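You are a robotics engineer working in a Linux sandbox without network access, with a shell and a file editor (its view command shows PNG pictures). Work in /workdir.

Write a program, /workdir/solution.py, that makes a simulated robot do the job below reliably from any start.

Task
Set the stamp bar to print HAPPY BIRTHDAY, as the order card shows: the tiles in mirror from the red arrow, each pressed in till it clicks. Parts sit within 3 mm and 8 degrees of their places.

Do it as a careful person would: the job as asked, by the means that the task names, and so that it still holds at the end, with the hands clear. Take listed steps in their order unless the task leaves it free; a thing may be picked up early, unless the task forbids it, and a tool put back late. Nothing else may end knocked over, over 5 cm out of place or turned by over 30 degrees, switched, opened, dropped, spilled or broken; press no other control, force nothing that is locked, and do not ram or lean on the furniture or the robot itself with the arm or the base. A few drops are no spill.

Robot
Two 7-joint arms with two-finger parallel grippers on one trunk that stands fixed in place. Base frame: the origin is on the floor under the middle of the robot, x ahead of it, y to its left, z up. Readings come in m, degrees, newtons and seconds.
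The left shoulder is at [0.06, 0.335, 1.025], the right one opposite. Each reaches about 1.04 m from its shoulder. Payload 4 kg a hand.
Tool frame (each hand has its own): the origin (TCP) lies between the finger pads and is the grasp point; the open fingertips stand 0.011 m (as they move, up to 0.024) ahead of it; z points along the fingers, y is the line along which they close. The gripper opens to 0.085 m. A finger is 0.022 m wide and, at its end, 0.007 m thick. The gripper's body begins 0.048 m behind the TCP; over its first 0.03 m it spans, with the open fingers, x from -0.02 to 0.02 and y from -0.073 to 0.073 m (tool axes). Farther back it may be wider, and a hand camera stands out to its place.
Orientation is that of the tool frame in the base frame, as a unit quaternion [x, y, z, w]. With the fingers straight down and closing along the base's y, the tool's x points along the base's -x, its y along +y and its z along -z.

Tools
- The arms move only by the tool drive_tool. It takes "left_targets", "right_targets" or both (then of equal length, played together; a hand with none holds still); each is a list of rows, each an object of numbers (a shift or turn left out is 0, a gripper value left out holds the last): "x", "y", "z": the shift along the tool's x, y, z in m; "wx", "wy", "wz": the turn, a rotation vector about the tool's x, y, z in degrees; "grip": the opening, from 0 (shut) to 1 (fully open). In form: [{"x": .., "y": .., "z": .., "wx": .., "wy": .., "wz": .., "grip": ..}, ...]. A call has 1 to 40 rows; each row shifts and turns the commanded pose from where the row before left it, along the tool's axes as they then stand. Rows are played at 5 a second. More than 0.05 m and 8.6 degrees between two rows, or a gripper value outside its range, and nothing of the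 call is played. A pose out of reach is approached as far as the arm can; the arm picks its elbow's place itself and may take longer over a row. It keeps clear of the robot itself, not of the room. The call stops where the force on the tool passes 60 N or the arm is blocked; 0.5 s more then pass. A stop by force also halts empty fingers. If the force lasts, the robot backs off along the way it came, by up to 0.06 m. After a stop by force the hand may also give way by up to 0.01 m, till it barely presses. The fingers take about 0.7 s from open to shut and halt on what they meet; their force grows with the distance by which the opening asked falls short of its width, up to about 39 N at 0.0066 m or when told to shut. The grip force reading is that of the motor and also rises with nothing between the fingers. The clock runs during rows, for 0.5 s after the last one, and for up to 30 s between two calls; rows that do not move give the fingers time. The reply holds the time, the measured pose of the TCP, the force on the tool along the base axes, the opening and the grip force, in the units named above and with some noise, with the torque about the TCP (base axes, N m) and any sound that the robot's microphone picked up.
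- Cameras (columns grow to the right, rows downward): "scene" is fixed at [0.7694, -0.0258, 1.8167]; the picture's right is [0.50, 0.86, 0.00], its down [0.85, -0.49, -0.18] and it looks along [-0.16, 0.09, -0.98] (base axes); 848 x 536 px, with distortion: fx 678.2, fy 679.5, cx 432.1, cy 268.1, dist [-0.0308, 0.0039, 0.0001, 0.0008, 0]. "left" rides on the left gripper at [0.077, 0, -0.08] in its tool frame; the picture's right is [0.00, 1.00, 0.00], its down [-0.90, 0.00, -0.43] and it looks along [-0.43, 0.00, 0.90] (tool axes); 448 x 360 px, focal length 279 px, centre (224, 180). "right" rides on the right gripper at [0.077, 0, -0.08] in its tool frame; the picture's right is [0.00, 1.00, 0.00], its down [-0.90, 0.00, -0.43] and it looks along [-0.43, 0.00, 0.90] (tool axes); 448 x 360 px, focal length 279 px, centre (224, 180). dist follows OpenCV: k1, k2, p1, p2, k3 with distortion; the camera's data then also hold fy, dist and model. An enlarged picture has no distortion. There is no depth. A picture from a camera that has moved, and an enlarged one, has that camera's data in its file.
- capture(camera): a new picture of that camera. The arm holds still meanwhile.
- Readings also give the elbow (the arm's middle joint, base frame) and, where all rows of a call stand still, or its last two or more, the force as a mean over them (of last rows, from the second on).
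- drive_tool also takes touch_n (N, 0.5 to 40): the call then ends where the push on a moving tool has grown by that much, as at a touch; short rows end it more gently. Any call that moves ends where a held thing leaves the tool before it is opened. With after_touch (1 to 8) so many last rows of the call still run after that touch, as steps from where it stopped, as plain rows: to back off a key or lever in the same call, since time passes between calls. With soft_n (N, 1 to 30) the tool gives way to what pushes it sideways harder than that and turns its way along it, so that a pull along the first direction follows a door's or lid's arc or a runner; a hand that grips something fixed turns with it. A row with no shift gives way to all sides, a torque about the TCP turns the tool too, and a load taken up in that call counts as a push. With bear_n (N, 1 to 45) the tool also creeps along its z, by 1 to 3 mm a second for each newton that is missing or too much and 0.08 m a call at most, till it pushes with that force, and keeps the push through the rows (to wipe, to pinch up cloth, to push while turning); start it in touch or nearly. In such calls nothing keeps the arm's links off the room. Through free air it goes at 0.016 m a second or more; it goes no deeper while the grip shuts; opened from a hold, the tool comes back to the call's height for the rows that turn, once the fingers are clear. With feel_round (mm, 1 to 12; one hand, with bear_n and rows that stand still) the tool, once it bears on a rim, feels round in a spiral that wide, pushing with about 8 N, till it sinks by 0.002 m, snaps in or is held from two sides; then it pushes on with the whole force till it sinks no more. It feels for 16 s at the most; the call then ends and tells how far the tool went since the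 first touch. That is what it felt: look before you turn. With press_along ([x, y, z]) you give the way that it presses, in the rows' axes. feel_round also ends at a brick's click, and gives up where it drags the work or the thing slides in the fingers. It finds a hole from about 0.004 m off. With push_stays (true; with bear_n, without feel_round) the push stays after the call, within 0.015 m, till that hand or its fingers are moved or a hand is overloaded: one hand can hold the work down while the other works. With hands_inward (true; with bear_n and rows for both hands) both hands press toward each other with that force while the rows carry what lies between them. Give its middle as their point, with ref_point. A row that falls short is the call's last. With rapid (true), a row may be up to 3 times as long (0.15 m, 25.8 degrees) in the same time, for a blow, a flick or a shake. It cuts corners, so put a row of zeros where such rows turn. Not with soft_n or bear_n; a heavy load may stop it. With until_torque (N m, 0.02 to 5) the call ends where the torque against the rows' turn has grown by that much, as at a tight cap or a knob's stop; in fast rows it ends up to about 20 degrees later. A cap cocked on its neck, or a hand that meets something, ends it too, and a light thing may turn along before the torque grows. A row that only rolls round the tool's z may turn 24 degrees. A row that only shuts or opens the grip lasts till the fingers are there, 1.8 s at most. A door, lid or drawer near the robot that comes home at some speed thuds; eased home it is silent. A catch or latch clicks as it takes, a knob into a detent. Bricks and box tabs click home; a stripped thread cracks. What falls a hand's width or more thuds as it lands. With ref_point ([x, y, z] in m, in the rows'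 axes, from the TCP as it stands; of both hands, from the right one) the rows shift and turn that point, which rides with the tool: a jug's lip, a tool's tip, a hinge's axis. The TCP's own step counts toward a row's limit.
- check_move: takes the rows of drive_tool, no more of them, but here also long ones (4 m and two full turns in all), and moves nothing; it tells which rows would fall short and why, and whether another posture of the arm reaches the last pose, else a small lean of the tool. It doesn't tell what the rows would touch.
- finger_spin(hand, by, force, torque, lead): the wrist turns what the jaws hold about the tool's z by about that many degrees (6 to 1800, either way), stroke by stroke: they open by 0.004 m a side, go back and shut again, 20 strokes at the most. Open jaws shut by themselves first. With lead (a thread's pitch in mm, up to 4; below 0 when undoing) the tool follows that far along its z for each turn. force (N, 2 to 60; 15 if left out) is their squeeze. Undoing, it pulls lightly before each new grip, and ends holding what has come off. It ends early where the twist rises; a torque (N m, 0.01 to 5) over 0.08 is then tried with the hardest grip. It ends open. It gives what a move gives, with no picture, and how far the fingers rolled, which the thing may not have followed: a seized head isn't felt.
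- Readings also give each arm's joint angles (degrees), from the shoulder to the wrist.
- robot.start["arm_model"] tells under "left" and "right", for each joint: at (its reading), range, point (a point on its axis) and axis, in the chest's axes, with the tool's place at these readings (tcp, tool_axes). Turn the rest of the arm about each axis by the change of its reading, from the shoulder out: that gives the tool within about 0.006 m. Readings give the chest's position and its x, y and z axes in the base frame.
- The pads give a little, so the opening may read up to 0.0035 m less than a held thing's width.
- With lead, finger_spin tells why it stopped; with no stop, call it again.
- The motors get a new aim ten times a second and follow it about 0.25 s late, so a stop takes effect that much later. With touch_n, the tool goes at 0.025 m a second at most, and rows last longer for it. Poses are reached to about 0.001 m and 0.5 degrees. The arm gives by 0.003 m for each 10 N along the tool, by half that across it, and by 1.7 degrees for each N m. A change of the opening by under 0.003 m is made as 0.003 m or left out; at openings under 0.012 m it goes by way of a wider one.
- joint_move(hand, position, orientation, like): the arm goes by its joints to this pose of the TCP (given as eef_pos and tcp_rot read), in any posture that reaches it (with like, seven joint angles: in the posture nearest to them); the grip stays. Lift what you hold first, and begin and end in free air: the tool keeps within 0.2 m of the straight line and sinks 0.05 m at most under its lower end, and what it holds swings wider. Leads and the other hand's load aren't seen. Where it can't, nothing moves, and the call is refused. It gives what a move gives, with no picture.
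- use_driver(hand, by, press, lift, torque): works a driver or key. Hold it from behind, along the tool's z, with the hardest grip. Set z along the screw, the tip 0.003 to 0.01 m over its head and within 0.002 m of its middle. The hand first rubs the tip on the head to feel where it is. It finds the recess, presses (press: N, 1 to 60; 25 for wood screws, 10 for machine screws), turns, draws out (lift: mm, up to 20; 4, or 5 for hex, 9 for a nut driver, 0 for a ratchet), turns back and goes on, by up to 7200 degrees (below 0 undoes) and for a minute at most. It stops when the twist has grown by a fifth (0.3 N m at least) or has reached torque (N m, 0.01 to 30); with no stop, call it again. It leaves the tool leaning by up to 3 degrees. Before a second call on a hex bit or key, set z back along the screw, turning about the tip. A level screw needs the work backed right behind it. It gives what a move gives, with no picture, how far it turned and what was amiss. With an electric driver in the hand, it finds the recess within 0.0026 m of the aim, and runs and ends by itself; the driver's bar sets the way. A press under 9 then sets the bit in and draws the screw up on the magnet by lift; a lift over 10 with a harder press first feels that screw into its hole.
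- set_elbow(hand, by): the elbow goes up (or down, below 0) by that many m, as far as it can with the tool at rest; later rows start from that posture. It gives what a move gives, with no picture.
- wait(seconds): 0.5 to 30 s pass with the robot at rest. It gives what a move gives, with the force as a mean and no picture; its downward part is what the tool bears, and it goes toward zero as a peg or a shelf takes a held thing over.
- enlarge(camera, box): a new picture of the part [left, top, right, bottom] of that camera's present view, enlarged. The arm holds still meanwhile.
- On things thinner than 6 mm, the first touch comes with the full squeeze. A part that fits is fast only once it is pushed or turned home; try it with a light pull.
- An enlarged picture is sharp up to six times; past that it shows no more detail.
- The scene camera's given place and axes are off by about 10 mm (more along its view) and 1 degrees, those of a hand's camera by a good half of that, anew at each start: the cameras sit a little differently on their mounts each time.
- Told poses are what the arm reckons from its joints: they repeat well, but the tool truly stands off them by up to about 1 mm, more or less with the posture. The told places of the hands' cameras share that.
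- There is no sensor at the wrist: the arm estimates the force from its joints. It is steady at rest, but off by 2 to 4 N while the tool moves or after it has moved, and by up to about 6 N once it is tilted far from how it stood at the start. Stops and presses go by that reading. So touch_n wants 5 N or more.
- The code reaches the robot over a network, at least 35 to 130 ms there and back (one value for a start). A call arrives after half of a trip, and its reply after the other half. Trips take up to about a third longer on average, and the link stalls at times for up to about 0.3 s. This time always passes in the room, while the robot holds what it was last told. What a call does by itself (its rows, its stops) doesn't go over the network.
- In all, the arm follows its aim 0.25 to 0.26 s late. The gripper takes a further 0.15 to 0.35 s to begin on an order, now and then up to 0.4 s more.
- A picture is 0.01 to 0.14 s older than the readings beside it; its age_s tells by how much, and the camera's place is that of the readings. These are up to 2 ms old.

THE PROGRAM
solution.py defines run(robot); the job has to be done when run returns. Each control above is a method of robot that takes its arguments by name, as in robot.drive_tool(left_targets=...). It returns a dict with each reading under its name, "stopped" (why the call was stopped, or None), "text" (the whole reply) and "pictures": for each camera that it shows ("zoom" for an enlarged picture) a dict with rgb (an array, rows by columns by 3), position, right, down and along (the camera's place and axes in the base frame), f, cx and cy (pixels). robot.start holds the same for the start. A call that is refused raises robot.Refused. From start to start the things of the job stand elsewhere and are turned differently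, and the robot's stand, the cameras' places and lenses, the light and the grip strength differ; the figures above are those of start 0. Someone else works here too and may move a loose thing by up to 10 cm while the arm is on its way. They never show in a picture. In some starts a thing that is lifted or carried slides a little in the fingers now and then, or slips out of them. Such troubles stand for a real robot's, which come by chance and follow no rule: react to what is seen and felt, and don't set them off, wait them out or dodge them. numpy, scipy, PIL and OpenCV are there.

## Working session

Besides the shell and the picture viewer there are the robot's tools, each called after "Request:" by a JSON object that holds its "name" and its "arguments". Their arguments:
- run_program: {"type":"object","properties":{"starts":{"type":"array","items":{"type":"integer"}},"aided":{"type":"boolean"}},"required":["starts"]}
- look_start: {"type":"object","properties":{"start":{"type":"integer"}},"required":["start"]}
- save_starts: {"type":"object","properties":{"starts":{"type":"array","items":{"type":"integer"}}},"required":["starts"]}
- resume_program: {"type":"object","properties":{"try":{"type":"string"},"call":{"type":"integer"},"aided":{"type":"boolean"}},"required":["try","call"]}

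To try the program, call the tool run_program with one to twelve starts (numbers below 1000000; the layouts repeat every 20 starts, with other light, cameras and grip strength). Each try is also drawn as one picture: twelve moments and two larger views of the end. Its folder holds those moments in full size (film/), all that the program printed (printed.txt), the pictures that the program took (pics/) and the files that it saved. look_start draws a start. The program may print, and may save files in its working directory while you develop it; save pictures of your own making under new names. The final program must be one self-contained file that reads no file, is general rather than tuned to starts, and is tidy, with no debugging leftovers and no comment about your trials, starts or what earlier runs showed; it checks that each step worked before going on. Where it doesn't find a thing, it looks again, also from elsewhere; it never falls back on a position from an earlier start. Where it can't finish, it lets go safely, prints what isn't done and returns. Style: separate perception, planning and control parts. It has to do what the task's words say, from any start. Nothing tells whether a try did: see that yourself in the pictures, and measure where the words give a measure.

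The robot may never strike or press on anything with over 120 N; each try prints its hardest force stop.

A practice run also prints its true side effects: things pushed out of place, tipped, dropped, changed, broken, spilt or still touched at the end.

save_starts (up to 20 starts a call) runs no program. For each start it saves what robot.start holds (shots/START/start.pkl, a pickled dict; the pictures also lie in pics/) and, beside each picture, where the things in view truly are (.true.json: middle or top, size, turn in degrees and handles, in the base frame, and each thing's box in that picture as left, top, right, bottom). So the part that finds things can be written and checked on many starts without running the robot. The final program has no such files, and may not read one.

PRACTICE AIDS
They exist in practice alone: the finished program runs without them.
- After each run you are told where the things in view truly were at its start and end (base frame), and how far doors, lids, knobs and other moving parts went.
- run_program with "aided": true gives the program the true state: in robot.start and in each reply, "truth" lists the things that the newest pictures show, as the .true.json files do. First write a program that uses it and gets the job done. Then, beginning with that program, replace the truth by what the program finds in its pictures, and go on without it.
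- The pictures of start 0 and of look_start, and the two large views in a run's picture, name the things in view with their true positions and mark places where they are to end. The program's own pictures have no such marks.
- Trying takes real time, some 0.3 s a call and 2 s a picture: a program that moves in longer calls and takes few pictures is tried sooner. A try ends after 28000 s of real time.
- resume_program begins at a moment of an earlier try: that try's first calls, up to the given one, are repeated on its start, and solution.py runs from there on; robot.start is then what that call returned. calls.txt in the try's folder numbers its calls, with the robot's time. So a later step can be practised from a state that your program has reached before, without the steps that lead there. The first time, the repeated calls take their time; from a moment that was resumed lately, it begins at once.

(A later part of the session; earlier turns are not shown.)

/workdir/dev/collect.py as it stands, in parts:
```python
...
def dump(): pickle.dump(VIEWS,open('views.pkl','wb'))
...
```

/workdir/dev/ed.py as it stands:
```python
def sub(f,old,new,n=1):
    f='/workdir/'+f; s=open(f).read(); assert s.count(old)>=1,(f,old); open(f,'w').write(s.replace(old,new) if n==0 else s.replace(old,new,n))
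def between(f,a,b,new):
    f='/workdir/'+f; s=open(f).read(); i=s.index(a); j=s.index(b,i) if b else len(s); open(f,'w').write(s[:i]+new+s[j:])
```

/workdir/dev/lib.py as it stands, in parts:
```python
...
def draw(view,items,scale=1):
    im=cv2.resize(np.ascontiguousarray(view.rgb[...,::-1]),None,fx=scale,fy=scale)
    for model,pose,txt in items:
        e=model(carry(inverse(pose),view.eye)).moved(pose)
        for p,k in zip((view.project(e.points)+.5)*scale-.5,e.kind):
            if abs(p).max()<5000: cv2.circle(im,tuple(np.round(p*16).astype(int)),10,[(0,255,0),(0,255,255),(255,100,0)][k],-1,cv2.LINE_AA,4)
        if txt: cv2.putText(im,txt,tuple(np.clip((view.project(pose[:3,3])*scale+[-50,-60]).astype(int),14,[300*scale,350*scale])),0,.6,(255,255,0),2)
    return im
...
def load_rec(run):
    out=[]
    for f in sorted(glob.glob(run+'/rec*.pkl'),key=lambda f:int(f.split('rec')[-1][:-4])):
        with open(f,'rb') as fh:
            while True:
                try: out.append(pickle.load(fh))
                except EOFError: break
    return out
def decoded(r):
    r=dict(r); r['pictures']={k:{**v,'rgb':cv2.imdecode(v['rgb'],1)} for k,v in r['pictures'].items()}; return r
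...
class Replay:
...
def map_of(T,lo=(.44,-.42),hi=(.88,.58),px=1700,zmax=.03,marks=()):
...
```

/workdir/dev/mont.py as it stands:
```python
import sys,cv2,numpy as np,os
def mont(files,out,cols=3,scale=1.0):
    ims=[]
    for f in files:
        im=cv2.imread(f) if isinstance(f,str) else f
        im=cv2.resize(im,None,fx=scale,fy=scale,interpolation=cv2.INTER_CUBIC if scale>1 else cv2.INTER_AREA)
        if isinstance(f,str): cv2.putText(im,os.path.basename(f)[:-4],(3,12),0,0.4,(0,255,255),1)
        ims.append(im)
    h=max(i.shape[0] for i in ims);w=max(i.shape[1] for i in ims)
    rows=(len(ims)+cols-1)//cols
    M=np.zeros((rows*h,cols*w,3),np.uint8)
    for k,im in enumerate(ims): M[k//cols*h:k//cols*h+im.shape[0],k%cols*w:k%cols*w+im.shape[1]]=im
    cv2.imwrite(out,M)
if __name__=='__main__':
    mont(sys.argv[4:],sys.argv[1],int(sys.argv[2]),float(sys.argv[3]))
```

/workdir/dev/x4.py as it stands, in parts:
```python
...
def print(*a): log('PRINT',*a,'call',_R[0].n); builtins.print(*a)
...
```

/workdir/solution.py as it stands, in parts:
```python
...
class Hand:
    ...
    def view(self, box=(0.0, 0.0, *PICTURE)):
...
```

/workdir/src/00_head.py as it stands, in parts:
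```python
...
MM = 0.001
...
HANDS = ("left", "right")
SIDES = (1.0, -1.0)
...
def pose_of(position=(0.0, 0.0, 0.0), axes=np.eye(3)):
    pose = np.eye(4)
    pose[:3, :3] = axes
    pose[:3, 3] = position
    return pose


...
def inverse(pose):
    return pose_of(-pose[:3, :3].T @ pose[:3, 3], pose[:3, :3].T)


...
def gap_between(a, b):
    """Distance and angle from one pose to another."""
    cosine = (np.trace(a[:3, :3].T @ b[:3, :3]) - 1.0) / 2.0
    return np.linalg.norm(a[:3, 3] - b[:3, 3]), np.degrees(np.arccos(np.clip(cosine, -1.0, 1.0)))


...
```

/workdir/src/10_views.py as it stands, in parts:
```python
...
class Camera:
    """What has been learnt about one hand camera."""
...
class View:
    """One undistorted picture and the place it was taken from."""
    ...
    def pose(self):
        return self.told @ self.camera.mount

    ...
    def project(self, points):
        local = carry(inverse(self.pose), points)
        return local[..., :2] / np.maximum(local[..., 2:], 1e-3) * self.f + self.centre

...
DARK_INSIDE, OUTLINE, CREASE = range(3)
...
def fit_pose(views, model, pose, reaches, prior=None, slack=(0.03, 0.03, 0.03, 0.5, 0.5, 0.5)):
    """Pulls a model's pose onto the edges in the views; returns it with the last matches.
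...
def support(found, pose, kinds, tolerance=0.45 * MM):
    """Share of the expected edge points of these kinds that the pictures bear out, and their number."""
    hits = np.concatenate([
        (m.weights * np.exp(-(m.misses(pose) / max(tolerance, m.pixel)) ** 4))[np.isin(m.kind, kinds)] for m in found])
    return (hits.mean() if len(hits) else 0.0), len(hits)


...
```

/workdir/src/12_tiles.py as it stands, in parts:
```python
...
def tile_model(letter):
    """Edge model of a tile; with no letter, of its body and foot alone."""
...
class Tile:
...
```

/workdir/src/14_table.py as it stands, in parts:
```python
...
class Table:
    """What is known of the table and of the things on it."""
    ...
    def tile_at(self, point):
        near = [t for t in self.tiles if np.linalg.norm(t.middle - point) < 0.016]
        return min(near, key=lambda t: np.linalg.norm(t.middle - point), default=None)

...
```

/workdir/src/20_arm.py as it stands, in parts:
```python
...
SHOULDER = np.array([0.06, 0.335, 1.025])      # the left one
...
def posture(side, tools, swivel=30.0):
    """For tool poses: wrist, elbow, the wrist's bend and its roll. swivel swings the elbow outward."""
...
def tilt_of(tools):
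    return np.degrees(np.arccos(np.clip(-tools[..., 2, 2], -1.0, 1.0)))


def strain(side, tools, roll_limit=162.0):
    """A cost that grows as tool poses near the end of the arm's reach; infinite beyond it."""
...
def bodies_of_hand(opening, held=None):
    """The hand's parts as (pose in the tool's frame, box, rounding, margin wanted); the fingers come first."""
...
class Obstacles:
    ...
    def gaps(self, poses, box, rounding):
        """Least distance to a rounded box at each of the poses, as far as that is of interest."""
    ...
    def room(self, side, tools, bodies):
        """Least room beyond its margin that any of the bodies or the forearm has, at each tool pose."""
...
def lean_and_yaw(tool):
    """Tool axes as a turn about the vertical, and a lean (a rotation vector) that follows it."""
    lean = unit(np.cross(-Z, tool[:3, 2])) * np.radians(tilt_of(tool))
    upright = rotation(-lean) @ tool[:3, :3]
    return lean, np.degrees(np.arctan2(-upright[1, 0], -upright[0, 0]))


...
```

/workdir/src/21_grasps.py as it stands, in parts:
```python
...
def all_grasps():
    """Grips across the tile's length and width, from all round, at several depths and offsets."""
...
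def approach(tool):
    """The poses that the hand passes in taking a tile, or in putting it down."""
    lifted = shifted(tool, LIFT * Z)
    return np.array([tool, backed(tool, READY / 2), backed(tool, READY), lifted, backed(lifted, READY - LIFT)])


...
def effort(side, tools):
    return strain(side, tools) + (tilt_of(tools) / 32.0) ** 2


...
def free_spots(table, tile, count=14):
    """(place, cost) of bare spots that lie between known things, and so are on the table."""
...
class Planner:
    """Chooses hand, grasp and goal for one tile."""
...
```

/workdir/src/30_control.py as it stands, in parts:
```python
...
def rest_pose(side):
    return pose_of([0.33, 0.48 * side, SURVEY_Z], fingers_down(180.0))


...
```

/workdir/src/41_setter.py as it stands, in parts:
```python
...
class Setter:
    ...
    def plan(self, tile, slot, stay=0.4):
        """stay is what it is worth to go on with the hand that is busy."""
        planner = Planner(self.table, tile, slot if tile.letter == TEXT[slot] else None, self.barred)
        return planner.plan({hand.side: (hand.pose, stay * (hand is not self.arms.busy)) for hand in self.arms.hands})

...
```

```bash
cd /workdir; for s in 1 3 6; do echo == $s; grep -E 'PRINT|PROOF|END|SURVEY|looked over|PRESS HOME|FIND|NOT SEEN|None' runs/010_start$s/log.txt | cut -c1-170 | head -60; done
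```

```text
== 1
[145] SURVEY call 142 real 320 cpu 27 bar [0.5349 0.0501 0.7814] 106 18 D:1.18[0.642 0.416 0.773]y-65t2 A:1.10[0.597 0.333 0.778]y-52t9 E:1.08[0.498 0.311 0.772]y-90t10 A
[426] PRINT slot 10 (T): row 1 steps farther than a row can; nothing moved call 371
[633] PROOF 536 {0: -0.1, 1: -0.0, 2: -0.1, 3: -0.3, 4: -0.8, 5: -0.5, 6: -0.1, 7: -0.1, 8: -0.1, 9: -0.1, 10: -1.5, 11: 0.2, 12: -0.2, 13: -0.0}
[637] PRINT The bar is set: every tile has been pressed home. call 538
[637] END real 1426 cpu 51
== 3
[127] SURVEY call 133 real 283 cpu 29 bar [0.5741 0.0626 0.7821] -64 22 D:1.17[0.802 0.444 0.775]y75t1 I:1.16[0.739 0.484 0.771]y-92t1 A:1.18[0.704 0.229 0.773]y12t0 None
[161] PRINT slot 2 (A): the tile is not where it was call 163
[163]  looked over [0.483 0.462 0.77 ] (180, 160, 200) call 168 DIA?BELPMTP*VYRP*Y??A
[193]  plan P:0.84[0.54  0.009 0.78 ]y-76t63 None cpu 1.4
[225]  plan P:0.84[0.54  0.009 0.78 ]y-76t63 None cpu 1.4
[252]  plan P:0.84[0.54  0.009 0.78 ]y-76t63 None cpu 1.6
[337]  plan *:1.10[0.537 0.048 0.771]y-93t50 None cpu 5.6
[499]  plan None:0.96[0.667 0.26  0.769]y-64t89 side 1 cost 23.8 PARK [0.656 0.084] [ 7.9  0.  23.6] p60 w27 tilt 29/60 cpu 3.2
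[499]  plan P:0.84[0.54  0.009 0.78 ]y-76t63 None cpu 2.2
[499]  plan *:1.10[0.537 0.048 0.771]y-93t50 None cpu 6.6
[499]  plan None:0.81[ 0.537 -0.003  0.802]y-88t60 side 1 cost 11.0 PARK [0.656 0.084] [ 3.3  0.  15.4] p30 w27 tilt 30/30 cpu 0.3
[499]  plan None:0.78[ 0.487 -0.19   0.784]y-123t83 side 1 cost 13.5 PARK [0.656 0.084] [-3.3  0.  15.4] p-30 w20 tilt 54/30 cpu 1.4
[499]  plan None:0.95[0.805 0.444 0.771]y75t2 None cpu 1.9
[526] PRINT slot 11 (H): the tile is not where it was call 433
[530]  looked over [ 0.537 -0.003  0.802] (180, 160, 200) call 442 A?ELMVP*Y???
[530]  plan None:0.96[0.667 0.26  0.769]y-64t89 side 1 cost 23.6 PARK [0.656 0.084] [ 7.9  0.  23.6] p60 w27 tilt 29/60 cpu 3.0
[530]  plan *:1.10[0.537 0.048 0.771]y-93t50 None cpu 5.9
[530]  plan None:0.78[ 0.487 -0.19   0.784]y-123t83 side 1 cost 17.2 PARK [0.656 0.084] [ 5.   0.  16.8] p50 w20 tilt 34/50 cpu 1.7
[530]  plan None:0.95[0.805 0.444 0.771]y75t2 None cpu 1.9
[530]  plan None:0.89[ 0.486 -0.191  0.768]y-104t90 side 1 cost 19.2 PARK [0.656 0.084] [ 7.9  0.  20.3] p50 w27 tilt 40/50 cpu 2.1
[559]  plan None:0.96[0.667 0.26  0.769]y-64t89 side 1 cost 23.4 PARK [0.656 0.084] [ 7.9  0.  23.6] p60 w27 tilt 29/60 cpu 3.4
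[559]  plan *:1.10[0.537 0.048 0.771]y-93t50 None cpu 6.2
[559]  plan None:0.95[0.805 0.444 0.771]y75t2 None cpu 2.0
[584] PRINT slot 11 (H): the tile is not where it was call 454
[588]  looked over [0.537 0.026 0.773] (180, 160, 200) call 463 A?ELMVP*?YA
[588]  plan None:0.96[0.667 0.26  0.769]y-64t89 side 1 cost 23.6 PARK [0.656 0.084] [ 7.9  0.  23.6] p60 w27 tilt 29/60 cpu 3.5
[588]  plan *:1.10[0.537 0.048 0.771]y-93t50 None cpu 6.0
[588]  plan None:0.95[0.805 0.444 0.771]y75t2 None cpu 2.0
[613] PRINT slot 11 (H): the tile is not where it was call 469
[617]  looked over [ 0.539 -0.036  0.769] (180, 160, 200) call 476 A?ELMVP*?Y
[624]  looked over [ 0.539 -0.036  0.769] (0, 30, 330) call 483 A?ELMVP*?Y
[624]  plan None:0.96[0.667 0.26  0.769]y-64t89 side 1 cost 23.5 PARK [0.656 0.084] [ 7.9  0.  23.6] p60 w27 tilt 29/60 cpu 3.4
[624]  plan *:1.10[0.537 0.048 0.771]y-93t50 None cpu 5.6
[624]  plan None:0.95[0.805 0.444 0.771]y75t2 None cpu 2.0
[649] PRINT slot 11 (H): the tile is not where it was call 489
[652]  looked over [0.54  0.009 0.78 ] (180, 160, 200) call 497 A?ELMV*?Y
[659]  looked over [0.54  0.009 0.78 ] (0, 30, 330) call 506 A?ELMV*?Y
[659]  plan None:0.96[0.667 0.26  0.769]y-64t89 side 1 cost 23.5 PARK [0.656 0.084] [ 7.9  0.  23.6] p60 w27 tilt 29/60 cpu 3.0
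[659]  plan *:1.10[0.537 0.048 0.771]y-93t50 None cpu 4.8
[659]  plan None:0.95[0.805 0.444 0.771]y75t2 None cpu 1.9
[720]  plan *:1.10[0.537 0.048 0.771]y-93t50 None cpu 5.1
[720]  plan None:0.95[0.805 0.444 0.771]y75t2 None cpu 2.2
[749] PRINT slot 13 (A): row 1 steps farther than a row can; nothing moved call 564
[859] PROOF 650 {0: -0.2, 1: -0.2, 2: -0.1, 3: 0.1, 4: -0.8, 5: -0.9, 6: -0.2, 7: 0.1, 8: -0.0, 9: 0.2, 10: 0.5, 12: -0.3, 13: -0.1}
[859]  plan *:1.10[0.537 0.048 0.771]y-93t50 None cpu 4.2
[859]  plan None:0.95[0.805 0.444 0.771]y75t2 None cpu 1.8
[869] PROOF 660 {0: -0.1, 1: -0.1, 2: -0.0, 3: -0.0, 4: -0.7, 5: -0.8, 6: -0.1, 7: 0.0, 8: -0.1, 9: 0.2, 10: 0.4, 12: -0.3, 13: -0.2}
[869]  plan *:1.10[0.537 0.048 0.771]y-93t50 None cpu 4.7
[869]  plan None:0.95[0.805 0.444 0.771]y75t2 None cpu 2.0
[880] PROOF 670 {0: 0.0, 1: -0.1, 2: 0.0, 3: 0.1, 4: -0.8, 5: -0.8, 6: -0.1, 7: 0.0, 8: -0.0, 9: 0.2, 10: 0.3, 12: -0.4, 13: -0.2}
[880]  plan *:1.10[0.537 0.048 0.771]y-93t50 None cpu 4.8
[880]  plan None:0.95[0.805 0.444 0.771]y75t2 None cpu 2.0
[892] PROOF 680 {0: -0.0, 1: -0.0, 2: 0.0, 3: 0.2, 4: -0.6, 5: -0.8, 6: -0.1, 7: 0.1, 8: -0.0, 9: 0.3, 10: 0.6, 12: -0.3, 13: -0.1}
[895] PRINT Not done: D in slot 12 call 682
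[895] END real 1961 cpu 218
== 6
[140] SURVEY call 154 real 322 cpu 35 bar [ 0.5633 -0.0728  0.7806] -93 18 H:1.16[0.628 0.161 0.773]y46t0 I:1.16[0.438 0.343 0.771]y169t1 M:1.16[ 0.534 -0.31   0.777]y-87
[150] PRINT slot 1 (H): the tile is not where it was call 160
[158]  looked over [0.425 0.11  0.77 ] (180, 160, 200) call 170 HIMVRTAEYPPLAY*HPBD
[223]  plan P:0.98[ 0.453 -0.143  0.77 ]y-101t80 None cpu 0.8
[254]  plan P:0.98[ 0.453 -0.143  0.77 ]y-101t80 None cpu 0.8
[415] PRINT slot 8 (I): the tile does not go into its slot call 387
[445] PRINT slot 8 (I): row 1 steps farther than a row can; nothing moved call 417
[742] PROOF 657 {0: 0.2, 1: 0.5, 2: 0.1, 3: 0.2, 4: -0.7, 5: -0.4, 6: 0.1, 7: 0.2, 8: 0.2, 9: -0.0, 10: -0.6, 11: 0.0, 12: -0.3, 13: -0.1}
[746] PRINT The bar is set: every tile has been pressed home. call 659
[746] END real 1686 cpu 91
```

```bash
cd /workdir; cat > dev/t.py <<'E'
from lib import *
ims=[]
for s,ns in ((1,(367,370)),(3,(560,563)),(6,(413,416))):
    rec=load_rec(f'/workdir/runs/010_start{s}')
    for n in ns:
        ims.append(decoded(rec[n][2])['pictures']['zoom']['rgb'][...,::-1])
    del rec
cv2.imwrite('/workdir/dev/m.png',np.vstack([np.hstack(ims[0::2]),np.hstack(ims[1::2])]))
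E
cd dev; python t.py
```

```text
(no output)
```

View /workdir/dev/m.png

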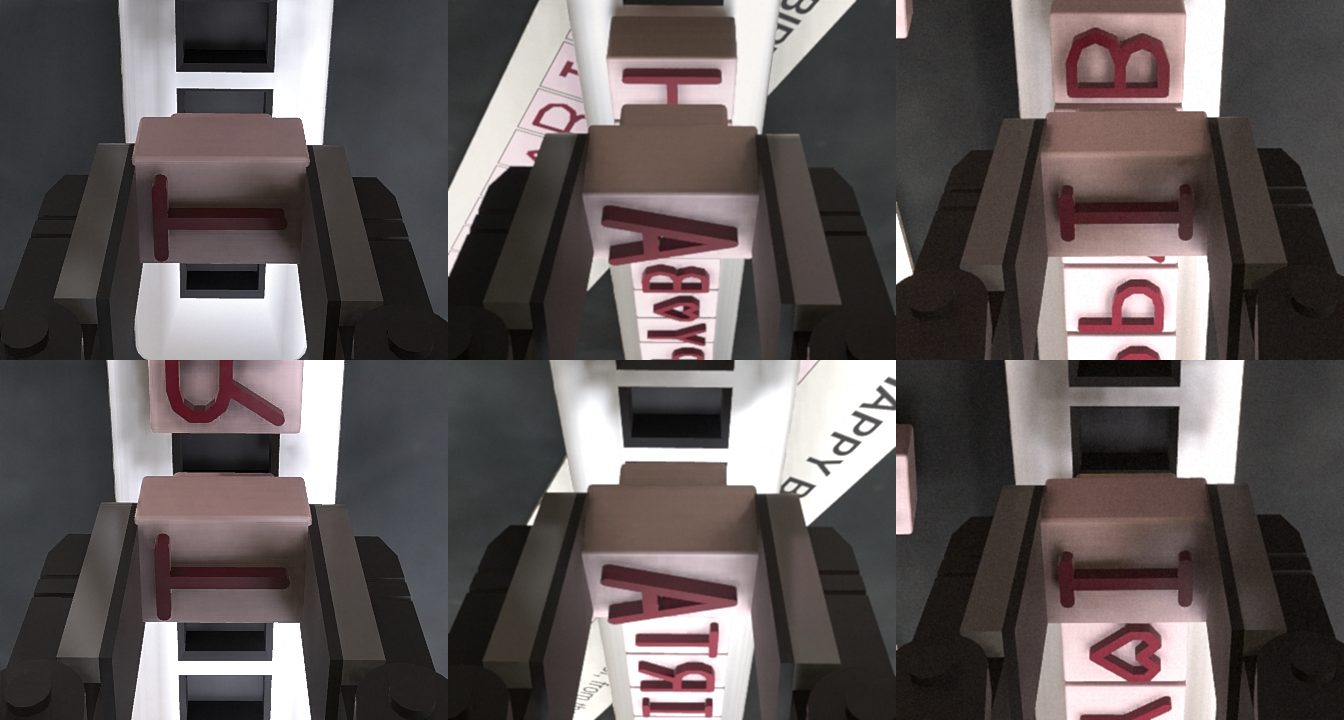

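```bash
cd /workdir; sed -n 118,153p runs/010_start6/log.txt | cut -c1-150; ls runs/010_start3/film; grep -n 'None:0.95\|D:1' runs/010_start3/log.txt | cut -c1-80 | head -3; cat > dev/t.py <<'E'
from lib import *
import json
im=cv2.imread('/workdir/shots/3/pics/'+[f for f in os.listdir('/workdir/shots/3/pics') if f.endswith('scene.png')][0])
d=pickle.load(open('/workdir/runs/010_start3/state564.pkl','rb'))
T=Table(d['z'],d['bar'],d['filled'],[Tile(*t) for t in d['tiles']],d['cloud'])
m=map_of(T,lo=(.6,.2),hi=(1.0,.7),px=1340,zmax=.1)
cv2.imwrite('/workdir/dev/m.png',np.hstack([im,m[:536]]))
E
cd dev; python t.py
```

```text
[359] ADVANCE 7 I call 338
[359]  plan I:1.16[0.438 0.343 0.771]y169t1 side 1 cost 0.9 slot [-2.5  0.  14.5] p0 w27 tilt 1/0 cpu 0.0
[366]  examined I:1.13[0.437 0.345 0.77 ]y170t1 call 346
[366]  plan I:1.13[0.437 0.345 0.77 ]y170t1 side 1 cost 0.4 slot [-2.5  0.  14.5] p0 w27 tilt 1/0 cpu 0.0
[370]  picked [-2.4 -0.4 14.8] p0 w27 0.0272
[374]   in hand 353 [-0.6 -0.2 12. ] p3 w0
[381]   in hand 356 [-0.8 -0.1 12.2] p-0 w0
[381]   bar 357 [-0.2 -0.7 -0.2]
[382]   in hand 359 [-0.9 -0.  12.4] p-0 w0
[382]   bar 360 [ 0.3 -0.4 -0.1]
[386]   wriggle 361 [-0.1  0.8  8.8] clicks 0
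[388]   in hand 364 [-1.   0.1 12.6] p-0 w0
[388]   bar 365 [-0.1  0.3 -0.2]
[393]   wriggle 366 [-0.6  0.4  8.4] clicks 0
[394]   in hand 369 [-1.1  0.1 12.7] p-0 w0
[394]   bar 370 [-0.  -0.  -0.2]
[397]   # 371 13.0 ['stopped in row 8 (left hand) touch']
[397]   wriggle 371 [1.4 0.4 9. ] clicks 0
[399]   in hand 374 [-1.3  0.1 12.9] p-0 w0
[399]   bar 375 [ 0.   0.  -0.2]
[404]   wriggle 376 [-0.3 -0.   8.4] clicks 0
[406]   in hand 379 [-1.5  0.1 13.2] p0 w0
[406]   bar 380 [ 0.   0.1 -0.2]
[410]   wriggle 381 [-2.   1.7  5.1] clicks 0
[412]   in hand 384 [-1.6  0.1 13.3] p0 w0
[412]   bar 385 [-0.2 -0.2 -0.1]
[414]   # 386 13.0 ['stopped in row 7 (left hand) touch']
[414]   wriggle 386 [ 2.8  0.6 12.4] clicks 0
[415] PRINT slot 8 (I): the tile does not go into its slot call 387
[418]   in hand 390 [ 0.5  0.  13.1] p13 w0
[421]   in hand 393 [-1.7  0.  13.4] p-1 w0
[423]   in hand 396 [-1.4  0.  13.5] p2 w0
[428]  put down I:1.13[ 0.416 -0.228  0.771]y30t0
[428] ADVANCE 7 I call 400
[428]  plan I:1.13[ 0.416 -0.228  0.771]y30t0 side 1 cost 0.4 slot [-2.5  0.  14.5] p0 w27 tilt 0/1 cpu 0.0
[431]  examined I:1.15[ 0.417 -0.228  0.77 ]y-150t0 call 406
00_0s.png
01_41s.png
02_84s.png
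03_109s.png
04_155s.png
05_218s.png
06_304s.png
07_418s.png
08_581s.png
09_682s.png
10_802s.png
11_895s.png
5:[127] SURVEY call 133 real 283 cpu 29 bar [0.5741 0.0626 0.7821] -64 22 D:1.17
188:[499]  plan None:0.95[0.805 0.444 0.771]y75t2 None cpu 1.9
196:[530]  plan None:0.95[0.805 0.444 0.771]y75t2 None cpu 1.9
```

View /workdir/dev/m.png

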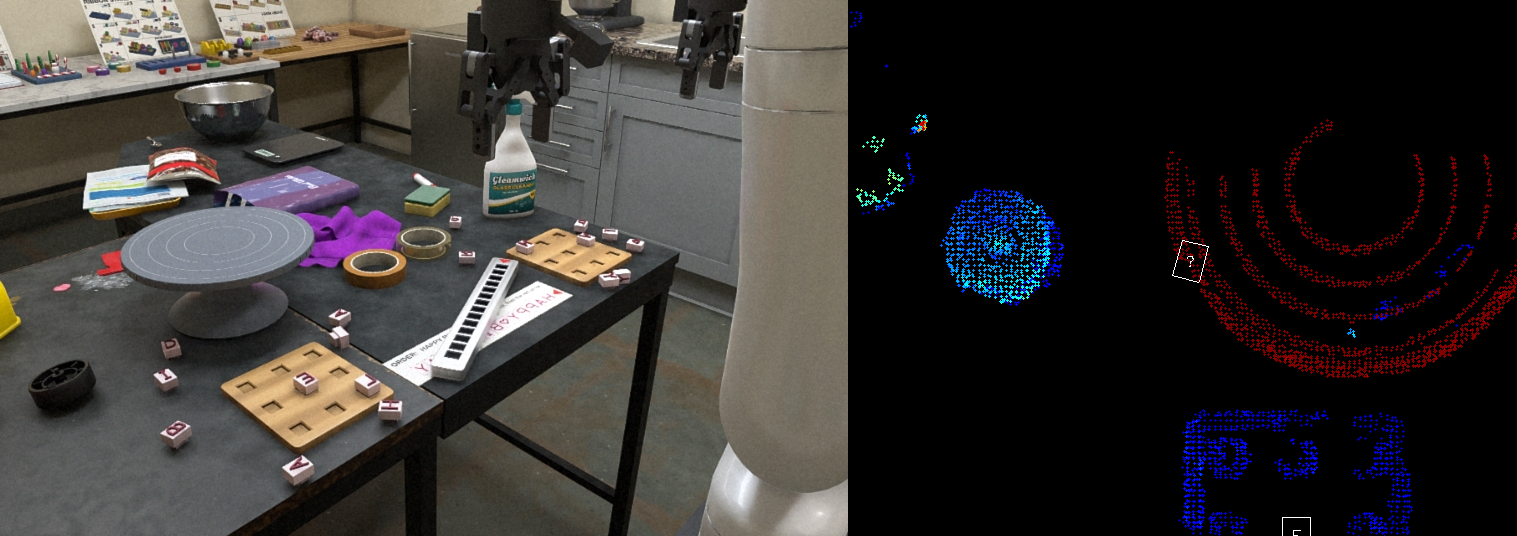

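```bash
cd /workdir; cat > dev/t.py <<'E'
from lib import *
d=pickle.load(open('/workdir/runs/010_start3/state564.pkl','rb'))
T=Table(d['z'],d['bar'],d['filled'],[Tile(*t) for t in d['tiles']],d['cloud'])
t=T.tile_at(np.array([.805,.444,.771]))
c=T.cloud; near=c[np.linalg.norm(c[:,:2]-[.86,.32],axis=1)<.16]; print(np.histogram(near[:,2]-T.z,np.arange(0,.2,.01))[0])
P=Planner(T,t,None)
out=[]
for g in all_grasps():
    tools=approach(t.pose@g.tool)
    if np.isfinite(strain(1,tools)).all():
        b=bodies_of_hand(g.opening)
        rooms=[P.obstacles.gaps(tools@p,box,r).min()-m for p,box,r,m in b]
        p=inverse(g.tool)
        out.append((min(rooms[4:]),min(rooms[:4]),P.obstacles.room(1,tools,[]).min(),np.argmin(rooms[4:]),g.width,tilt_of(tools[0]),lean_and_yaw(tools[0])[1],effort(1,tools[0]),g.cost))
out.sort(reverse=True)
print(len(out)); print(np.array(out[:60:5]).round(3))
print(free_spots(T,t)[:4])
print(P.plan({1.0:(rest_pose(1),0)}))
E
cd dev; python t.py
```

```text
[ 147   11    3    3    0    0    0    0    0   67  331 1539   16    0    0    0    0    0    0]
216
[[  -0.016    0.004    0.03     1.       0.02    31.845  165.474    2.285    0.81 ]
 [  -0.018    0.004    0.03     1.       0.02    31.845  165.474    2.239    0.25 ]
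 [  -0.022    0.004    0.03     1.       0.02    31.845  165.474    2.126    0.25 ]
 [  -0.026    0.01     0.03     1.       0.02    11.845  165.486    0.166    1.69 ]
 [  -0.026    0.005    0.03     1.       0.02    21.845  165.48     0.466    0.25 ]
 [  -0.026    0.008    0.03     1.       0.027   20.148   75.817    1.131    2.25 ]
 [  -0.026    0.005    0.03     1.       0.027   20.148 -104.183    1.144    0.81 ]
 [  -0.026    0.008    0.03     1.       0.027   20.148 -104.183    0.989    1.69 ]
 [  -0.026    0.005    0.03     1.       0.02    21.845  165.48     0.466    0.   ]
 [  -0.026    0.009    0.03     1.       0.02    21.845  165.48     0.466    1.69 ]
 [  -0.026    0.006    0.03     1.       0.027   20.148 -104.183    0.994    0.61 ]
 [  -0.026    0.009    0.03     1.       0.02    21.845  165.48     0.466    1.69 ]]
[(array([0.656, 0.084]), np.float64(0.40499957100425193)), (array([0.632, 0.132]), np.float64(0.45810607341824644)), (array([ 0.536, -0.024]), np.float64(0.5016270098570115)), (array([0.68 , 0.048]), np.float64(0.5544915826798809))]
None
```

```bash
cd /workdir; cat > dev/t.py <<'E'
from lib import *
d=pickle.load(open('/workdir/runs/010_start3/state564.pkl','rb'))
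T=Table(d['z'],d['bar'],d['filled'],[Tile(*t) for t in d['tiles']],d['cloud'])
t=T.tile_at(np.array([.805,.444,.771]))
P=Planner(T,t,None)
for g in all_grasps():
    tools=approach(t.pose@g.tool)
    if g.cost==0 and tilt_of(tools[0])<75 and tools[0][0,2]>0.1:
        b=bodies_of_hand(g.opening)
        rooms=[P.obstacles.gaps(tools@p,box,r).min()-m for p,box,r,m in b]
        w,e,bend,roll=posture(1,tools)
        print(g.width,round(tilt_of(tools[0])),round(lean_and_yaw(tools[0])[1]),np.round(min(rooms[4:]),3),np.argmin(rooms[4:]),np.round(min(rooms[:4]),3),bend.round(),roll.round(),np.linalg.norm(w-SHOULDER,axis=1).round(3)[0],[round(posture(1,tools[0],s)[2]) for s in (0,15,45,60,80)])
# real elbow swivel statistics
rec=load_rec('/workdir/runs/010_start3')
rows=[]
for name,kw,r in rec:
    if name=='drive_tool':
        for h,side in zip(HANDS,SIDES):
            if h+'_targets' in kw:
                tool=pose_of(r[h+'_eef_pos'],Rotation.from_quat(r[h+'_tcp_rot']).as_matrix())
                sw=min(range(-90,120,3),key=lambda s:np.linalg.norm(posture(side,tool,s)[1]-r[h+'_elbow']))
                rows.append((side,sw,r[h+'_joint angles'][5],posture(side,tool)[2],tilt_of(tool)))
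rows=np.array(rows); print(np.percentile(rows[:,1],[0,5,25,50,75,95,100])); print(rows[np.argsort(rows[:,3])[:14]].round())
print(rec[0][2]['arm_model']['left'])
E
cd dev; python t.py
```

```text
0.027 70 77 -0.06 2 -0.001 [91. 92. 93. 91. 93.] [58. 58. 58. 58. 58.] 0.704 [81, 86, 95, 99, 104]
0.027 60 77 -0.047 5 0.0 [86. 87. 88. 86. 88.] [60. 60. 59. 60. 60.] 0.694 [75, 80, 91, 97, 102]
0.027 50 76 -0.044 5 0.001 [81. 82. 84. 81. 83.] [64. 64. 64. 65. 65.] 0.689 [70, 75, 87, 93, 100]
0.027 40 76 -0.044 5 0.002 [77. 78. 80. 78. 80.] [71. 71. 71. 72. 72.] 0.69 [67, 72, 83, 89, 96]
0.027 30 76 -0.036 5 0.003 [75. 76. 78. 76. 78.] [81. 80. 80. 81. 81.] 0.697 [67, 71, 80, 86, 93]
0.027 20 76 -0.026 1 0.005 [76. 78. 79. 78. 80.] [91. 91. 91. 92. 92.] 0.709 [71, 73, 80, 85, 91]
0.027 20 -104 -0.026 1 0.005 [76. 78. 79. 78. 80.] [-89. -89. -89. -88. -88.] 0.709 [71, 73, 80, 85, 91]
0.027 30 -104 -0.036 5 0.003 [75. 76. 78. 76. 78.] [ -99. -100. -100.  -99.  -99.] 0.697 [67, 71, 80, 86, 93]
0.027 40 -104 -0.044 5 0.002 [77. 78. 80. 78. 80.] [-109. -109. -109. -108. -108.] 0.69 [67, 72, 83, 89, 96]
0.027 50 -104 -0.044 5 0.001 [81. 82. 84. 81. 83.] [-116. -116. -116. -115. -115.] 0.689 [70, 75, 87, 93, 100]
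0.027 60 -103 -0.047 5 0.0 [86. 87. 88. 86. 88.] [-120. -120. -121. -120. -120.] 0.694 [75, 80, 91, 97, 102]
0.027 70 -103 -0.047 5 -0.001 [91. 92. 93. 91. 93.] [-122. -122. -122. -122. -122.] 0.704 [81, 86, 95, 99, 104]
0.02 72 -15 -0.063 2 0.0 [42. 43. 44. 41. 43.] [12. 13. 15. 12. 14.] 0.501 [59, 51, 34, 26, 21]
0.02 62 -15 -0.042 2 0.001 [27. 28. 28. 26. 27.] [12. 13. 14. 11. 13.] 0.506 [44, 35, 20, 18, 24]
0.02 52 -15 -0.019 2 0.001 [10. 11. 11.  9. 10.] [12. 13. 13. 10. 11.] 0.525 [30, 19, 10, 18, 32]
0.02 42 -15 -0.008 1 0.003 [7. 7. 7. 8. 9.] [-169. -170. -169. -168. -168.] 0.556 [21, 10, 17, 28, 43]
0.02 32 -15 -0.02 1 0.004 [25. 26. 26. 27. 27.] [-169. -169. -169. -168. -168.] 0.597 [26, 23, 32, 41, 54]
0.02 22 -15 -0.026 1 0.005 [44. 45. 46. 46. 47.] [-168. -168. -168. -168. -168.] 0.644 [42, 42, 49, 56, 67]
0.02 12 -15 -0.026 1 0.006 [65. 66. 68. 67. 68.] [-165. -165. -165. -165. -165.] 0.694 [63, 63, 69, 73, 80]
0.02 12 165 -0.026 1 0.006 [65. 66. 68. 67. 68.] [15. 15. 15. 15. 15.] 0.694 [63, 63, 69, 73, 80]
0.02 22 165 -0.026 1 0.005 [44. 45. 46. 46. 47.] [12. 12. 12. 12. 12.] 0.644 [42, 42, 49, 56, 67]
0.02 32 165 -0.02 1 0.004 [25. 26. 26. 27. 27.] [11. 11. 11. 12. 12.] 0.597 [26, 23, 32, 41, 54]
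0.02 42 165 -0.008 2 0.003 [7. 7. 7. 8. 9.] [11. 10. 11. 12. 12.] 0.556 [21, 10, 17, 28, 43]
0.02 52 165 -0.001 2 0.001 [10. 11. 11.  9. 10.] [-168. -167. -167. -170. -169.] 0.525 [30, 19, 10, 18, 32]
0.02 62 165 0.001 3 0.001 [27. 28. 28. 26. 27.] [-168. -167. -166. -169. -167.] 0.506 [44, 35, 20, 18, 24]
0.02 72 165 -0.019 3 0.0 [42. 43. 44. 41. 43.] [-168. -167. -165. -168. -166.] 0.501 [59, 51, 34, 26, 21]
[-69.   -43.05   0.    12.    24.    43.05  60.  ]
[[ 1. -9. 35. 28. 20.]
 [ 1. -9. 37. 31. 21.]
 [ 1. -9. 38. 31. 21.]
 [ 1.  9. 39. 33. 30.]
 [ 1.  9. 41. 36. 30.]
 [ 1. 24. 36. 37. 39.]
 [ 1. 21. 37. 38. 39.]
 [ 1. 27. 40. 41. 40.]
 [ 1.  3. 34. 41. 15.]
 [ 1.  3. 34. 41. 15.]
 [ 1.  3. 34. 41. 15.]
 [ 1.  3. 34. 41. 15.]
 [ 1. 27. 41. 42. 40.]
 [ 1.  0. 18. 44. 40.]]
{'at': [-3.63, 8.21, -25.32, 87.94, 3.54, 84.61, 158.2], 'range': [[-175.0, 175.0], [-126.0, 126.0], [-175.0, 175.0], [2.0, 145.0], [-175.0, 175.0], [-117.0, 117.0], [-175.0, 175.0]], 'point': [[0.06, 0.33, -0.1284], [0.0597, 0.3354, 0.0], [0.0893, 0.3436, 0.2082], [0.1169, 0.3396, 0.4168], [0.3073, 0.2567, 0.3977], [0.4052, 0.2173, 0.3878], [0.4052, 0.2172, 0.2204]], 'axis': [[0.0, 0.0, -1.0], [-0.0633, 0.998, 0.0], [0.1426, 0.0091, 0.9897], [0.3652, 0.9289, -0.0611], [0.9245, -0.3696, -0.0935], [0.3713, 0.9285, 0.0004], [0.0005, 0.0002, -1.0]], 'slides': [False, False, False, False, False, False, False], 'tcp': [0.4052, 0.2173, 0.0783], 'tool_axes': [[-1.0, -0.0002, -0.0005], [-0.0002, 1.0, 0.0002], [0.0005, 0.0002, -1.0]]}
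```

```bash
cd /workdir; cat > dev/t.py <<'E'
import json,glob,numpy as np
for s in range(20):
    things={}
    for f in glob.glob(f'/workdir/shots/{s}/pics/*.true.json'):
        d=json.load(open(f)); d=d if isinstance(d,list) else d.get('things',d)
        for t in d:
            things[(t['name'],tuple(np.round(t.get('middle',t.get('top')),3)))]=t
    if s==0: print(sorted({(k[0],tuple(np.round(t['size'],2).tolist())) for k,t in things.items()}))
    tiles=[np.array(k[1]) for k in things if 'tile' in k[0] and 'holder' not in k[0] and 'tray' not in k[0]]
    out=[]
    for k,t in things.items():
        if t['size'][2]>0.035 and 'tile' not in k[0]:
            for p in tiles:
                gap=np.linalg.norm(p[:2]-k[1][:2])-max(t['size'][:2])/2
                if gap<0.05: out.append(f"{k[0][:14]}(h{t['size'][2]:.2f}) {gap*1000:.0f}@{p[0]:.2f},{p[1]:.2f}")
    print(s,len(tiles),'; '.join(out))
E
cd dev; python t.py
```

```text
Traceback (most recent call last):
  File "/workdir/dev/t.py", line 7, in <module>
    things[(t['name'],tuple(np.round(t.get('middle',t.get('top')),3)))]=t
                            ~~~~~~~~^^^^^^^^^^^^^^^^^^^^^^^^^^^^^^^^
TypeError: unsupported operand type(s) for *: 'NoneType' and 'float'
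```

```bash
cd /workdir; python - <<'E'
import json,glob
d=json.load(open(glob.glob('/workdir/shots/3/pics/*scene*.true.json')[0]))
print(type(d)); d=d if isinstance(d,list) else d['things']
seen=set()
for t in d:
    if t['name'] not in seen: seen.add(t['name']); print(str(t)[:200])
E
```

```text
<class 'dict'>
{'name': 'stamp bar', 'centre': [0.574, 0.063, 0.771], 'size': [0.345, 0.046, 0.019], 'yaw': -64.0, 'tilt': 0, 'foot_top_z': [0.762, 0.781], 'box': [430, 257, 518, 381]}
{'name': 'stamp tile', 'centre': [0.666, 0.26, 0.77], 'size': [0.02, 0.027, 0.022], 'yaw': 77.0, 'tilt': 90, 'foot_top_z': [0.76, 0.78], 'box': [329, 326, 350, 349]}
```

```bash
cd /workdir; cat > dev/harvest.py <<'E'
"""harvest.py run...: replay a run with its own solution.py and keep the arguments of some perception calls"""
import sys,pickle,numpy as np,cv2
from lib import Replay,Done
for run in sys.argv[1:]:
    src=open(run+'/solution.py').read().split('# ---- dev recorder')[0]
    G={'__name__':'__main__','print':lambda *a:None}; exec(compile(src,'s','exec'),G)
    R=Replay(run); out=[]; f=G['grasp_seen']
    def g(view,tool,expected,letter,*a):
        r=f(view,tool,expected,letter,*a)
        out.append(dict(run=run,n=R.n,pic=R.rec[R.n][2]['pictures']['zoom'],mount=view.camera.mount,cast=view.camera.cast,blockers=list(view.blockers),tool=tool,expected=expected,letter=letter,result=r)); return r
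    G['grasp_seen']=g
    try: G['run'](R)
    except Done as e: print(run,e)
    pickle.dump(out,open('/workdir/dev/inhand_'+run.split('/')[-1]+'.pkl','wb')); print(run,len(out),R.n)
E
cd dev; (python harvest.py /workdir/runs/010_start{0,1,6} & python harvest.py /workdir/runs/010_start3; wait)
```

```text
/workdir/runs/010_start0 33 584
/workdir/runs/010_start1 diverged at 372: drive_tool vs check_move
/workdir/runs/010_start1 20 371
/workdir/runs/010_start6 diverged at 418: drive_tool vs check_move
/workdir/runs/010_start6 29 417
/workdir/runs/010_start3 diverged at 565: drive_tool vs check_move
/workdir/runs/010_start3 27 564
```

```bash
cd /workdir; cat >> dev/lib.py <<'E'
def inhand_cases():
    for f in sorted(glob.glob('/workdir/dev/inhand_*.pkl')):
        for d in pickle.load(open(f,'rb')):
            d['view']=View({**d['pic'],'rgb':cv2.imdecode(d['pic']['rgb'],1)},Camera(d['mount'],d['cast'])); d['view'].blockers=d['blockers']; d['tag']=d['run'][-6:]+f":{d['n']}"; yield d
def gtxt(tool):
    p=inverse(tool); return f'{(p[:3,3]*1000).round(1)} p{np.degrees(np.arctan2(p[0,2],-p[2,2])):.1f}'
E
cat > dev/t.py <<'E'
from lib import *
rows=[]
for d in inhand_cases():
    v,tool,e,L=d['view'],d['tool'],d['expected'],d['letter']
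    res=[]
    for sl in (0.003,0.1):
        slack=np.abs(e[:3,:3])@[[0.8*MM,0.002],[0.3*MM,sl],[0.8*MM,0.002]]
        pose,found=fit_pose([v],tile_model(L),tool@inverse(e),(2.0,1.2,0.8,0.8),slack=slack.T.ravel())
        res.append((support(found,pose,[OUTLINE,DARK_INSIDE])[0],support(found,pose,[OUTLINE])[0],support(found,pose,[DARK_INSIDE])[0],support(found,pose,[CREASE])[0],gap_between(inverse(pose)@tool,e)[1],inverse(pose)@tool))
    r=d['result']
    ang=gap_between(r,e)[1] if r is not None else -1
    rows.append([res[0][0],res[1][0],res[1][4],ang])
    if ang>3.5 or ang<0 or res[0][0]<.7: print(d['tag'],L,gtxt(e),'->',gtxt(r) if r is not None else None,'|',np.round(res[0][:4],2),'|',np.round(res[1][:4],2),gtxt(res[1][5]))
print(np.percentile(rows,[0,5,25,50,75,95,100],axis=0).round(2))
E
cd dev; python t.py
```

```text
start0:258 P [-2.1  0.  14. ] p-0.4 -> [-2.   0.3 13.9] p-4.2 | [0.83 0.82 0.85 0.58] | [0.82 0.73 0.89 0.62] [-2.   0.3 13.9] p-4.2
start0:323 * [-2.2 -1.  14.2] p-0.1 -> [-2.2 -0.6 14.2] p-3.8 | [0.59 0.79 0.44 0.38] | [0.68 0.77 0.6  0.71] [-2.2 -0.7 14.1] p-3.4
start1:297 B [-2.9 -0.  14.3] p0.2 -> [-2.4  0.1 14.3] p-3.9 | [0.78 0.55 0.87 0.88] | [0.67 0.36 0.83 0.92] [-2.8  0.1 14.4] p-1.6
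start1:300 B [-2.4  0.1 14.3] p-3.9 -> [-2.7  0.2 14.1] p-0.1 | [0.71 0.47 0.83 0.9 ] | [0.73 0.51 0.84 0.91] [-2.2  0.2 14. ] p-3.4
start1:370 T [ 2.5 -0.1 14.2] p2.2 -> [ 3.7 -0.2 14.5] p11.9 | [0.8  0.89 0.7  0.76] | [0.79 0.89 0.7  0.77] [ 2.5 -0.2 14.1] p2.3
start3:232 P [ 4.9 -1.4 17. ] p39.9 -> [ 4.9 -0.6 17.5] p39.2 | [0.47 0.88 0.29 0.  ] | [0.47 0.88 0.3  0.  ] [ 5.1 -0.9 17.3] p39.3
start3:367 I [ 1.3  0.2 15.5] p-10.0 -> [ 2.4  0.1 17.2] p-9.6 | [0.29 0.22 0.37 0.29] | [0.28 0.22 0.37 0.29] [ 1.4  0.1 15.7] p-10.1
start3:392 R [-2.2 -0.6 14.4] p0.3 -> [-2.  -0.2 14.3] p-3.5 | [0.83 0.88 0.81 0.54] | [0.78 0.6  0.88 0.64] [-2.1 -0.2 14.4] p-2.3
start3:519 H [ 6.9 -0.3 22.9] p59.9 -> [ 8.  -0.1 24. ] p59.4 | [0.52 0.48 0.54 0.01] | [0.59 0.79 0.49 0.12] [ 6.6 -0.2 23.8] p52.8
start3:563 A [-4.  -0.1 17.1] p-19.9 -> [-3.9 -0.1 18.8] p-41.9 | [0.74 0.7  0.78 0.98] | [0.68 0.7  0.66 0.98] [-3.8 -0.  16.9] p-20.9
start6:231 P [-1.5 -1.1 14.5] p0.2 -> [ 0.4 -1.2 14.1] p14.8 | [0.47 0.57 0.42 0.63] | [0.62 0.89 0.44 0.62] [-1.9 -1.1 13.9] p-3.4
start6:234 P [ 0.4 -1.2 14.1] p14.8 -> [-0.8 -1.  13.1] p1.3 | [0.54 0.85 0.39 0.05] | [0.49 0.85 0.31 0.04] [ 0.2 -1.1 13.9] p13.2
start6:237 P [-0.8 -1.  13.1] p1.3 -> [-1.1 -0.5 12.8] p-3.0 | [0.67 0.87 0.53 0.78] | [0.73 0.88 0.64 0.66] [-1.1 -0.5 12.8] p-2.9
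start6:390 I [-1.6  0.1 13.3] p0.2 -> [ 0.5  0.  13.1] p13.2 | [0.81 0.67 0.96 0.29] | [0.78 0.78 0.78 0.74] [-1.4  0.  13.4] p2.6
start6:393 I [ 0.5  0.  13.1] p13.2 -> [-1.7  0.  13.4] p-0.6 | [0.58 0.75 0.45 0.1 ] | [0.77 0.81 0.72 0.85] [-0.7  0.  12.6] p3.7
start6:413 I [-1.4 -1.2 12.8] p-0.0 -> [-0.8 -1.1 13.2] p-2.6 | [0.69 0.72 0.67 0.65] | [0.51 0.47 0.56 0.55] [-1.  -1.1 13.1] p2.3
start6:416 I [-0.8 -1.1 13.2] p-2.6 -> [ 1.  -1.1 13.1] p11.0 | [0.73 0.78 0.69 0.49] | [0.67 0.86 0.48 0.8 ] [-0.6 -1.1 13.4] p1.5
[[ 0.29  0.28  0.01  0.01]
 [ 0.59  0.64  0.03  0.03]
 [ 0.8   0.81  0.2   0.22]
 [ 0.85  0.87  0.52  0.47]
 [ 0.9   0.9   1.24  1.35]
 [ 0.96  0.95  3.48 11.7 ]
 [ 0.99  0.99  9.47 21.96]]
```

```bash
cd /workdir; cat > dev/t.py <<'E'
from lib import *
ims=[]
for d in inhand_cases():
    if d['tag'] in('start6:413','start6:231','start6:356','start3:232','start3:367','start0:323'):
        v=d['view']; ims.append(draw(v,[(tile_model(d['letter']),d['tool']@inverse(d['result']),d['tag'])],1.25))
cv2.imwrite('/workdir/dev/m.png',np.vstack([np.hstack(ims[:3]),np.hstack(ims[3:])]))
E
cd dev; python t.py; grep -A1 picked ../runs/010_start6/log.txt | grep -v '^--' | cut -c1-70 | paste - - 
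```

```text
[179]  picked [ 0.5  0.3 14.9] p0 w27 0.0268	[186]   in hand 185 [ 0.5  0.2 14.7] p-1 w0
[208]  picked [ 3.3  0.4 14.5] p-0 w27 0.0268	[211]   in hand 208 [ 3.3  0.1 14.6] p0 w0
[235]  picked [-1.5 -1.1 14.5] p0 w27 0.0268	[238]   in hand 231 [ 0.4 -1.2 14.1] p15 w0
[264]  picked [ 2.8  0.2 16.6] p-0 w27 0.0268	[269]   in hand 260 [ 2.9 -0.1 16.7] p0 w0
[291]  picked [-2.2 -0.2 13.9] p-0 w27 0.0272	[296]   in hand 283 [-2.1 -0.2 13.8] p-2 w0
[318]  picked [ 2.5 -0.2 14. ] p0 w27 0.0272	[322]   in hand 306 [ 2.6 -0.2 13.9] p1 w0
[341]  picked [-2.1 -0.2 19. ] p-0 w27 0.0268	[346]   in hand 328 [-2.2 -0.2 18.8] p1 w0
[370]  picked [-2.4 -0.4 14.8] p0 w27 0.0272	[374]   in hand 353 [-0.6 -0.2 12. ] p3 w0
[436]  picked [-1.4 -1.2 12.8] p-0 w27 0.0268	[443]   in hand 413 [-0.8 -1.1 13.2] p-3 w0
[470]  picked [-1.7  0.7 13.6] p0 w27 0.0268	[473]   in hand 440 [-1.9  0.5 13.4] p2 w0
[502]  picked [ 2.8 -0.6 19.4] p30 w27 0.0268	[506]   in hand 465 [ 2.8 -0.3 19.9] p30 w0
[538]  picked [-4.9 -0.1 17.4] p-40 w20 0.0204	[543]   in hand 491 [-3.1 -0.1 14.4] p-39 w0
[561]  picked [ 3.  -0.2 15.1] p-0 w27 0.0268	[566]   in hand 511 [ 4.  -0.1 13. ] p-1 w0
[615]  picked [ 8.5  0.8 24.3] p50 w27 0.0272	[618]   in hand 546 [ 8.9  0.2 24.2] p50 w0
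[632]  picked [-3.  -0.3 14.8] p0 w27 0.0268	[635]   in hand 563 [-3.  -0.1 14.8] p-1 w0
[659]  picked [-2.6 -0.7 14.3] p0 w27 0.0272	[665]   in hand 586 [-3.  -0.2 17.6] p-3 w0
[693]  picked [ 2.7  0.5 16.8] p-20 w27 0.0268	[696]   in hand 612 [ 2.4 -0.  16.5] p-21 w0
[726]  picked [-1.3  0.5 15.8] p10 w27 0.0268	[728]   in hand 638 [-1.3  0.3 16. ] p8 w0Traceback (most recent call last):
  File "/workdir/dev/t.py", line 5, in <module>
    v=d['view']; ims.append(draw(v,[(tile_model(d['letter']),d['tool']@inverse(d['result']),d['tag'])],1.25))
                            ~~~~^^^^^^^^^^^^^^^^^^^^^^^^^^^^^^^^^^^^^^^^^^^^^^^^^^^^^^^^^^^^^^^^^^^^^^^^^^^^
  File "/workdir/dev/lib.py", line 18, in draw
    if txt: cv2.putText(im,txt,tuple(np.clip((view.project(pose[:3,3])*scale+[-50,-60]).astype(int),14,[300*scale,350*scale])),0,.6,(255,255,0),2)
            ~~~~~~~~~~~^^^^^^^^^^^^^^^^^^^^^^^^^^^^^^^^^^^^^^^^^^^^^^^^^^^^^^^^^^^^^^^^^^^^^^^^^^^^^^^^^^^^^^^^^^^^^^^^^^^^^^^^^^^^^^^^^^^^^^^^^^^
cv2.error: OpenCV(4.12.0) :-1: error: (-5:Bad argument) in function 'putText'
> Overload resolution failed:
>  - Can't parse 'org'. Sequence item with index 0 has a wrong type
>  - Can't parse 'org'. Sequence item with index 0 has a wrong type
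```

View /workdir/dev/m.png

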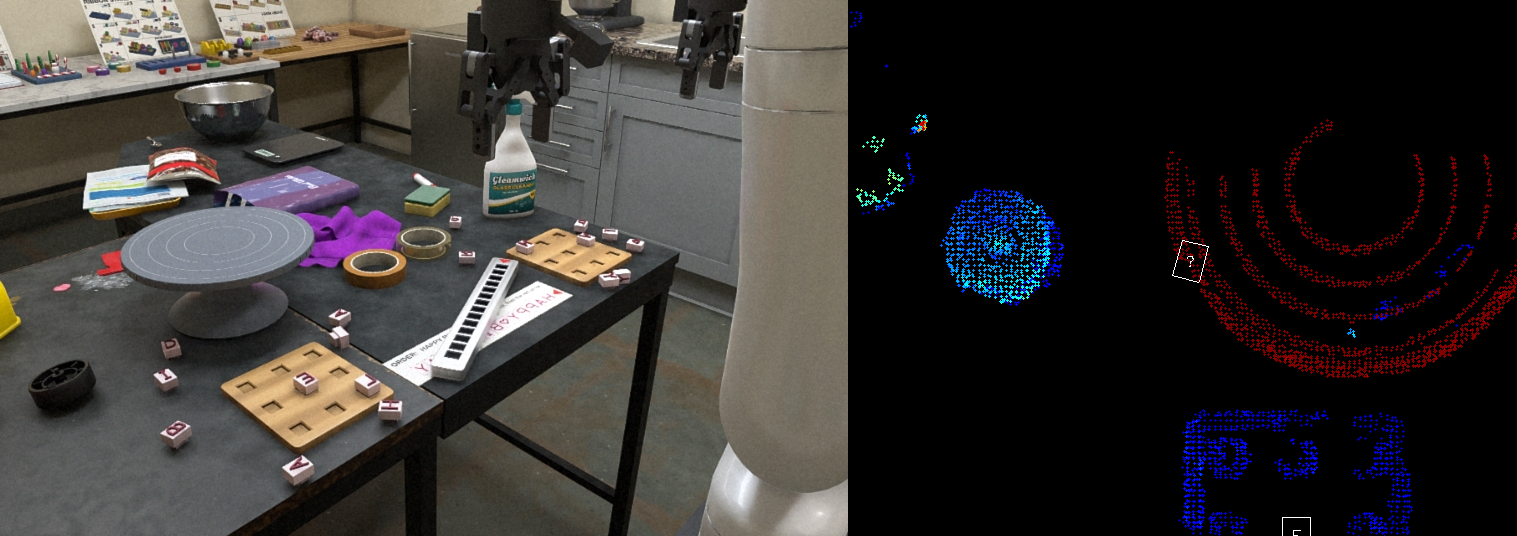

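```bash
cd /workdir; python - <<'E'
exec(open('/workdir/dev/ed.py').read())
sub('dev/lib.py',"tuple(np.clip((view.project(pose[:3,3])*scale+[-50,-60]).astype(int),14,[300*scale,350*scale]))","tuple(int(x) for x in np.clip(view.project(pose[:3,3])*scale+[-50,-60],14,[300*scale,350*scale]))")
E
cd dev; python t.py && echo ok
```

```text
ok
```

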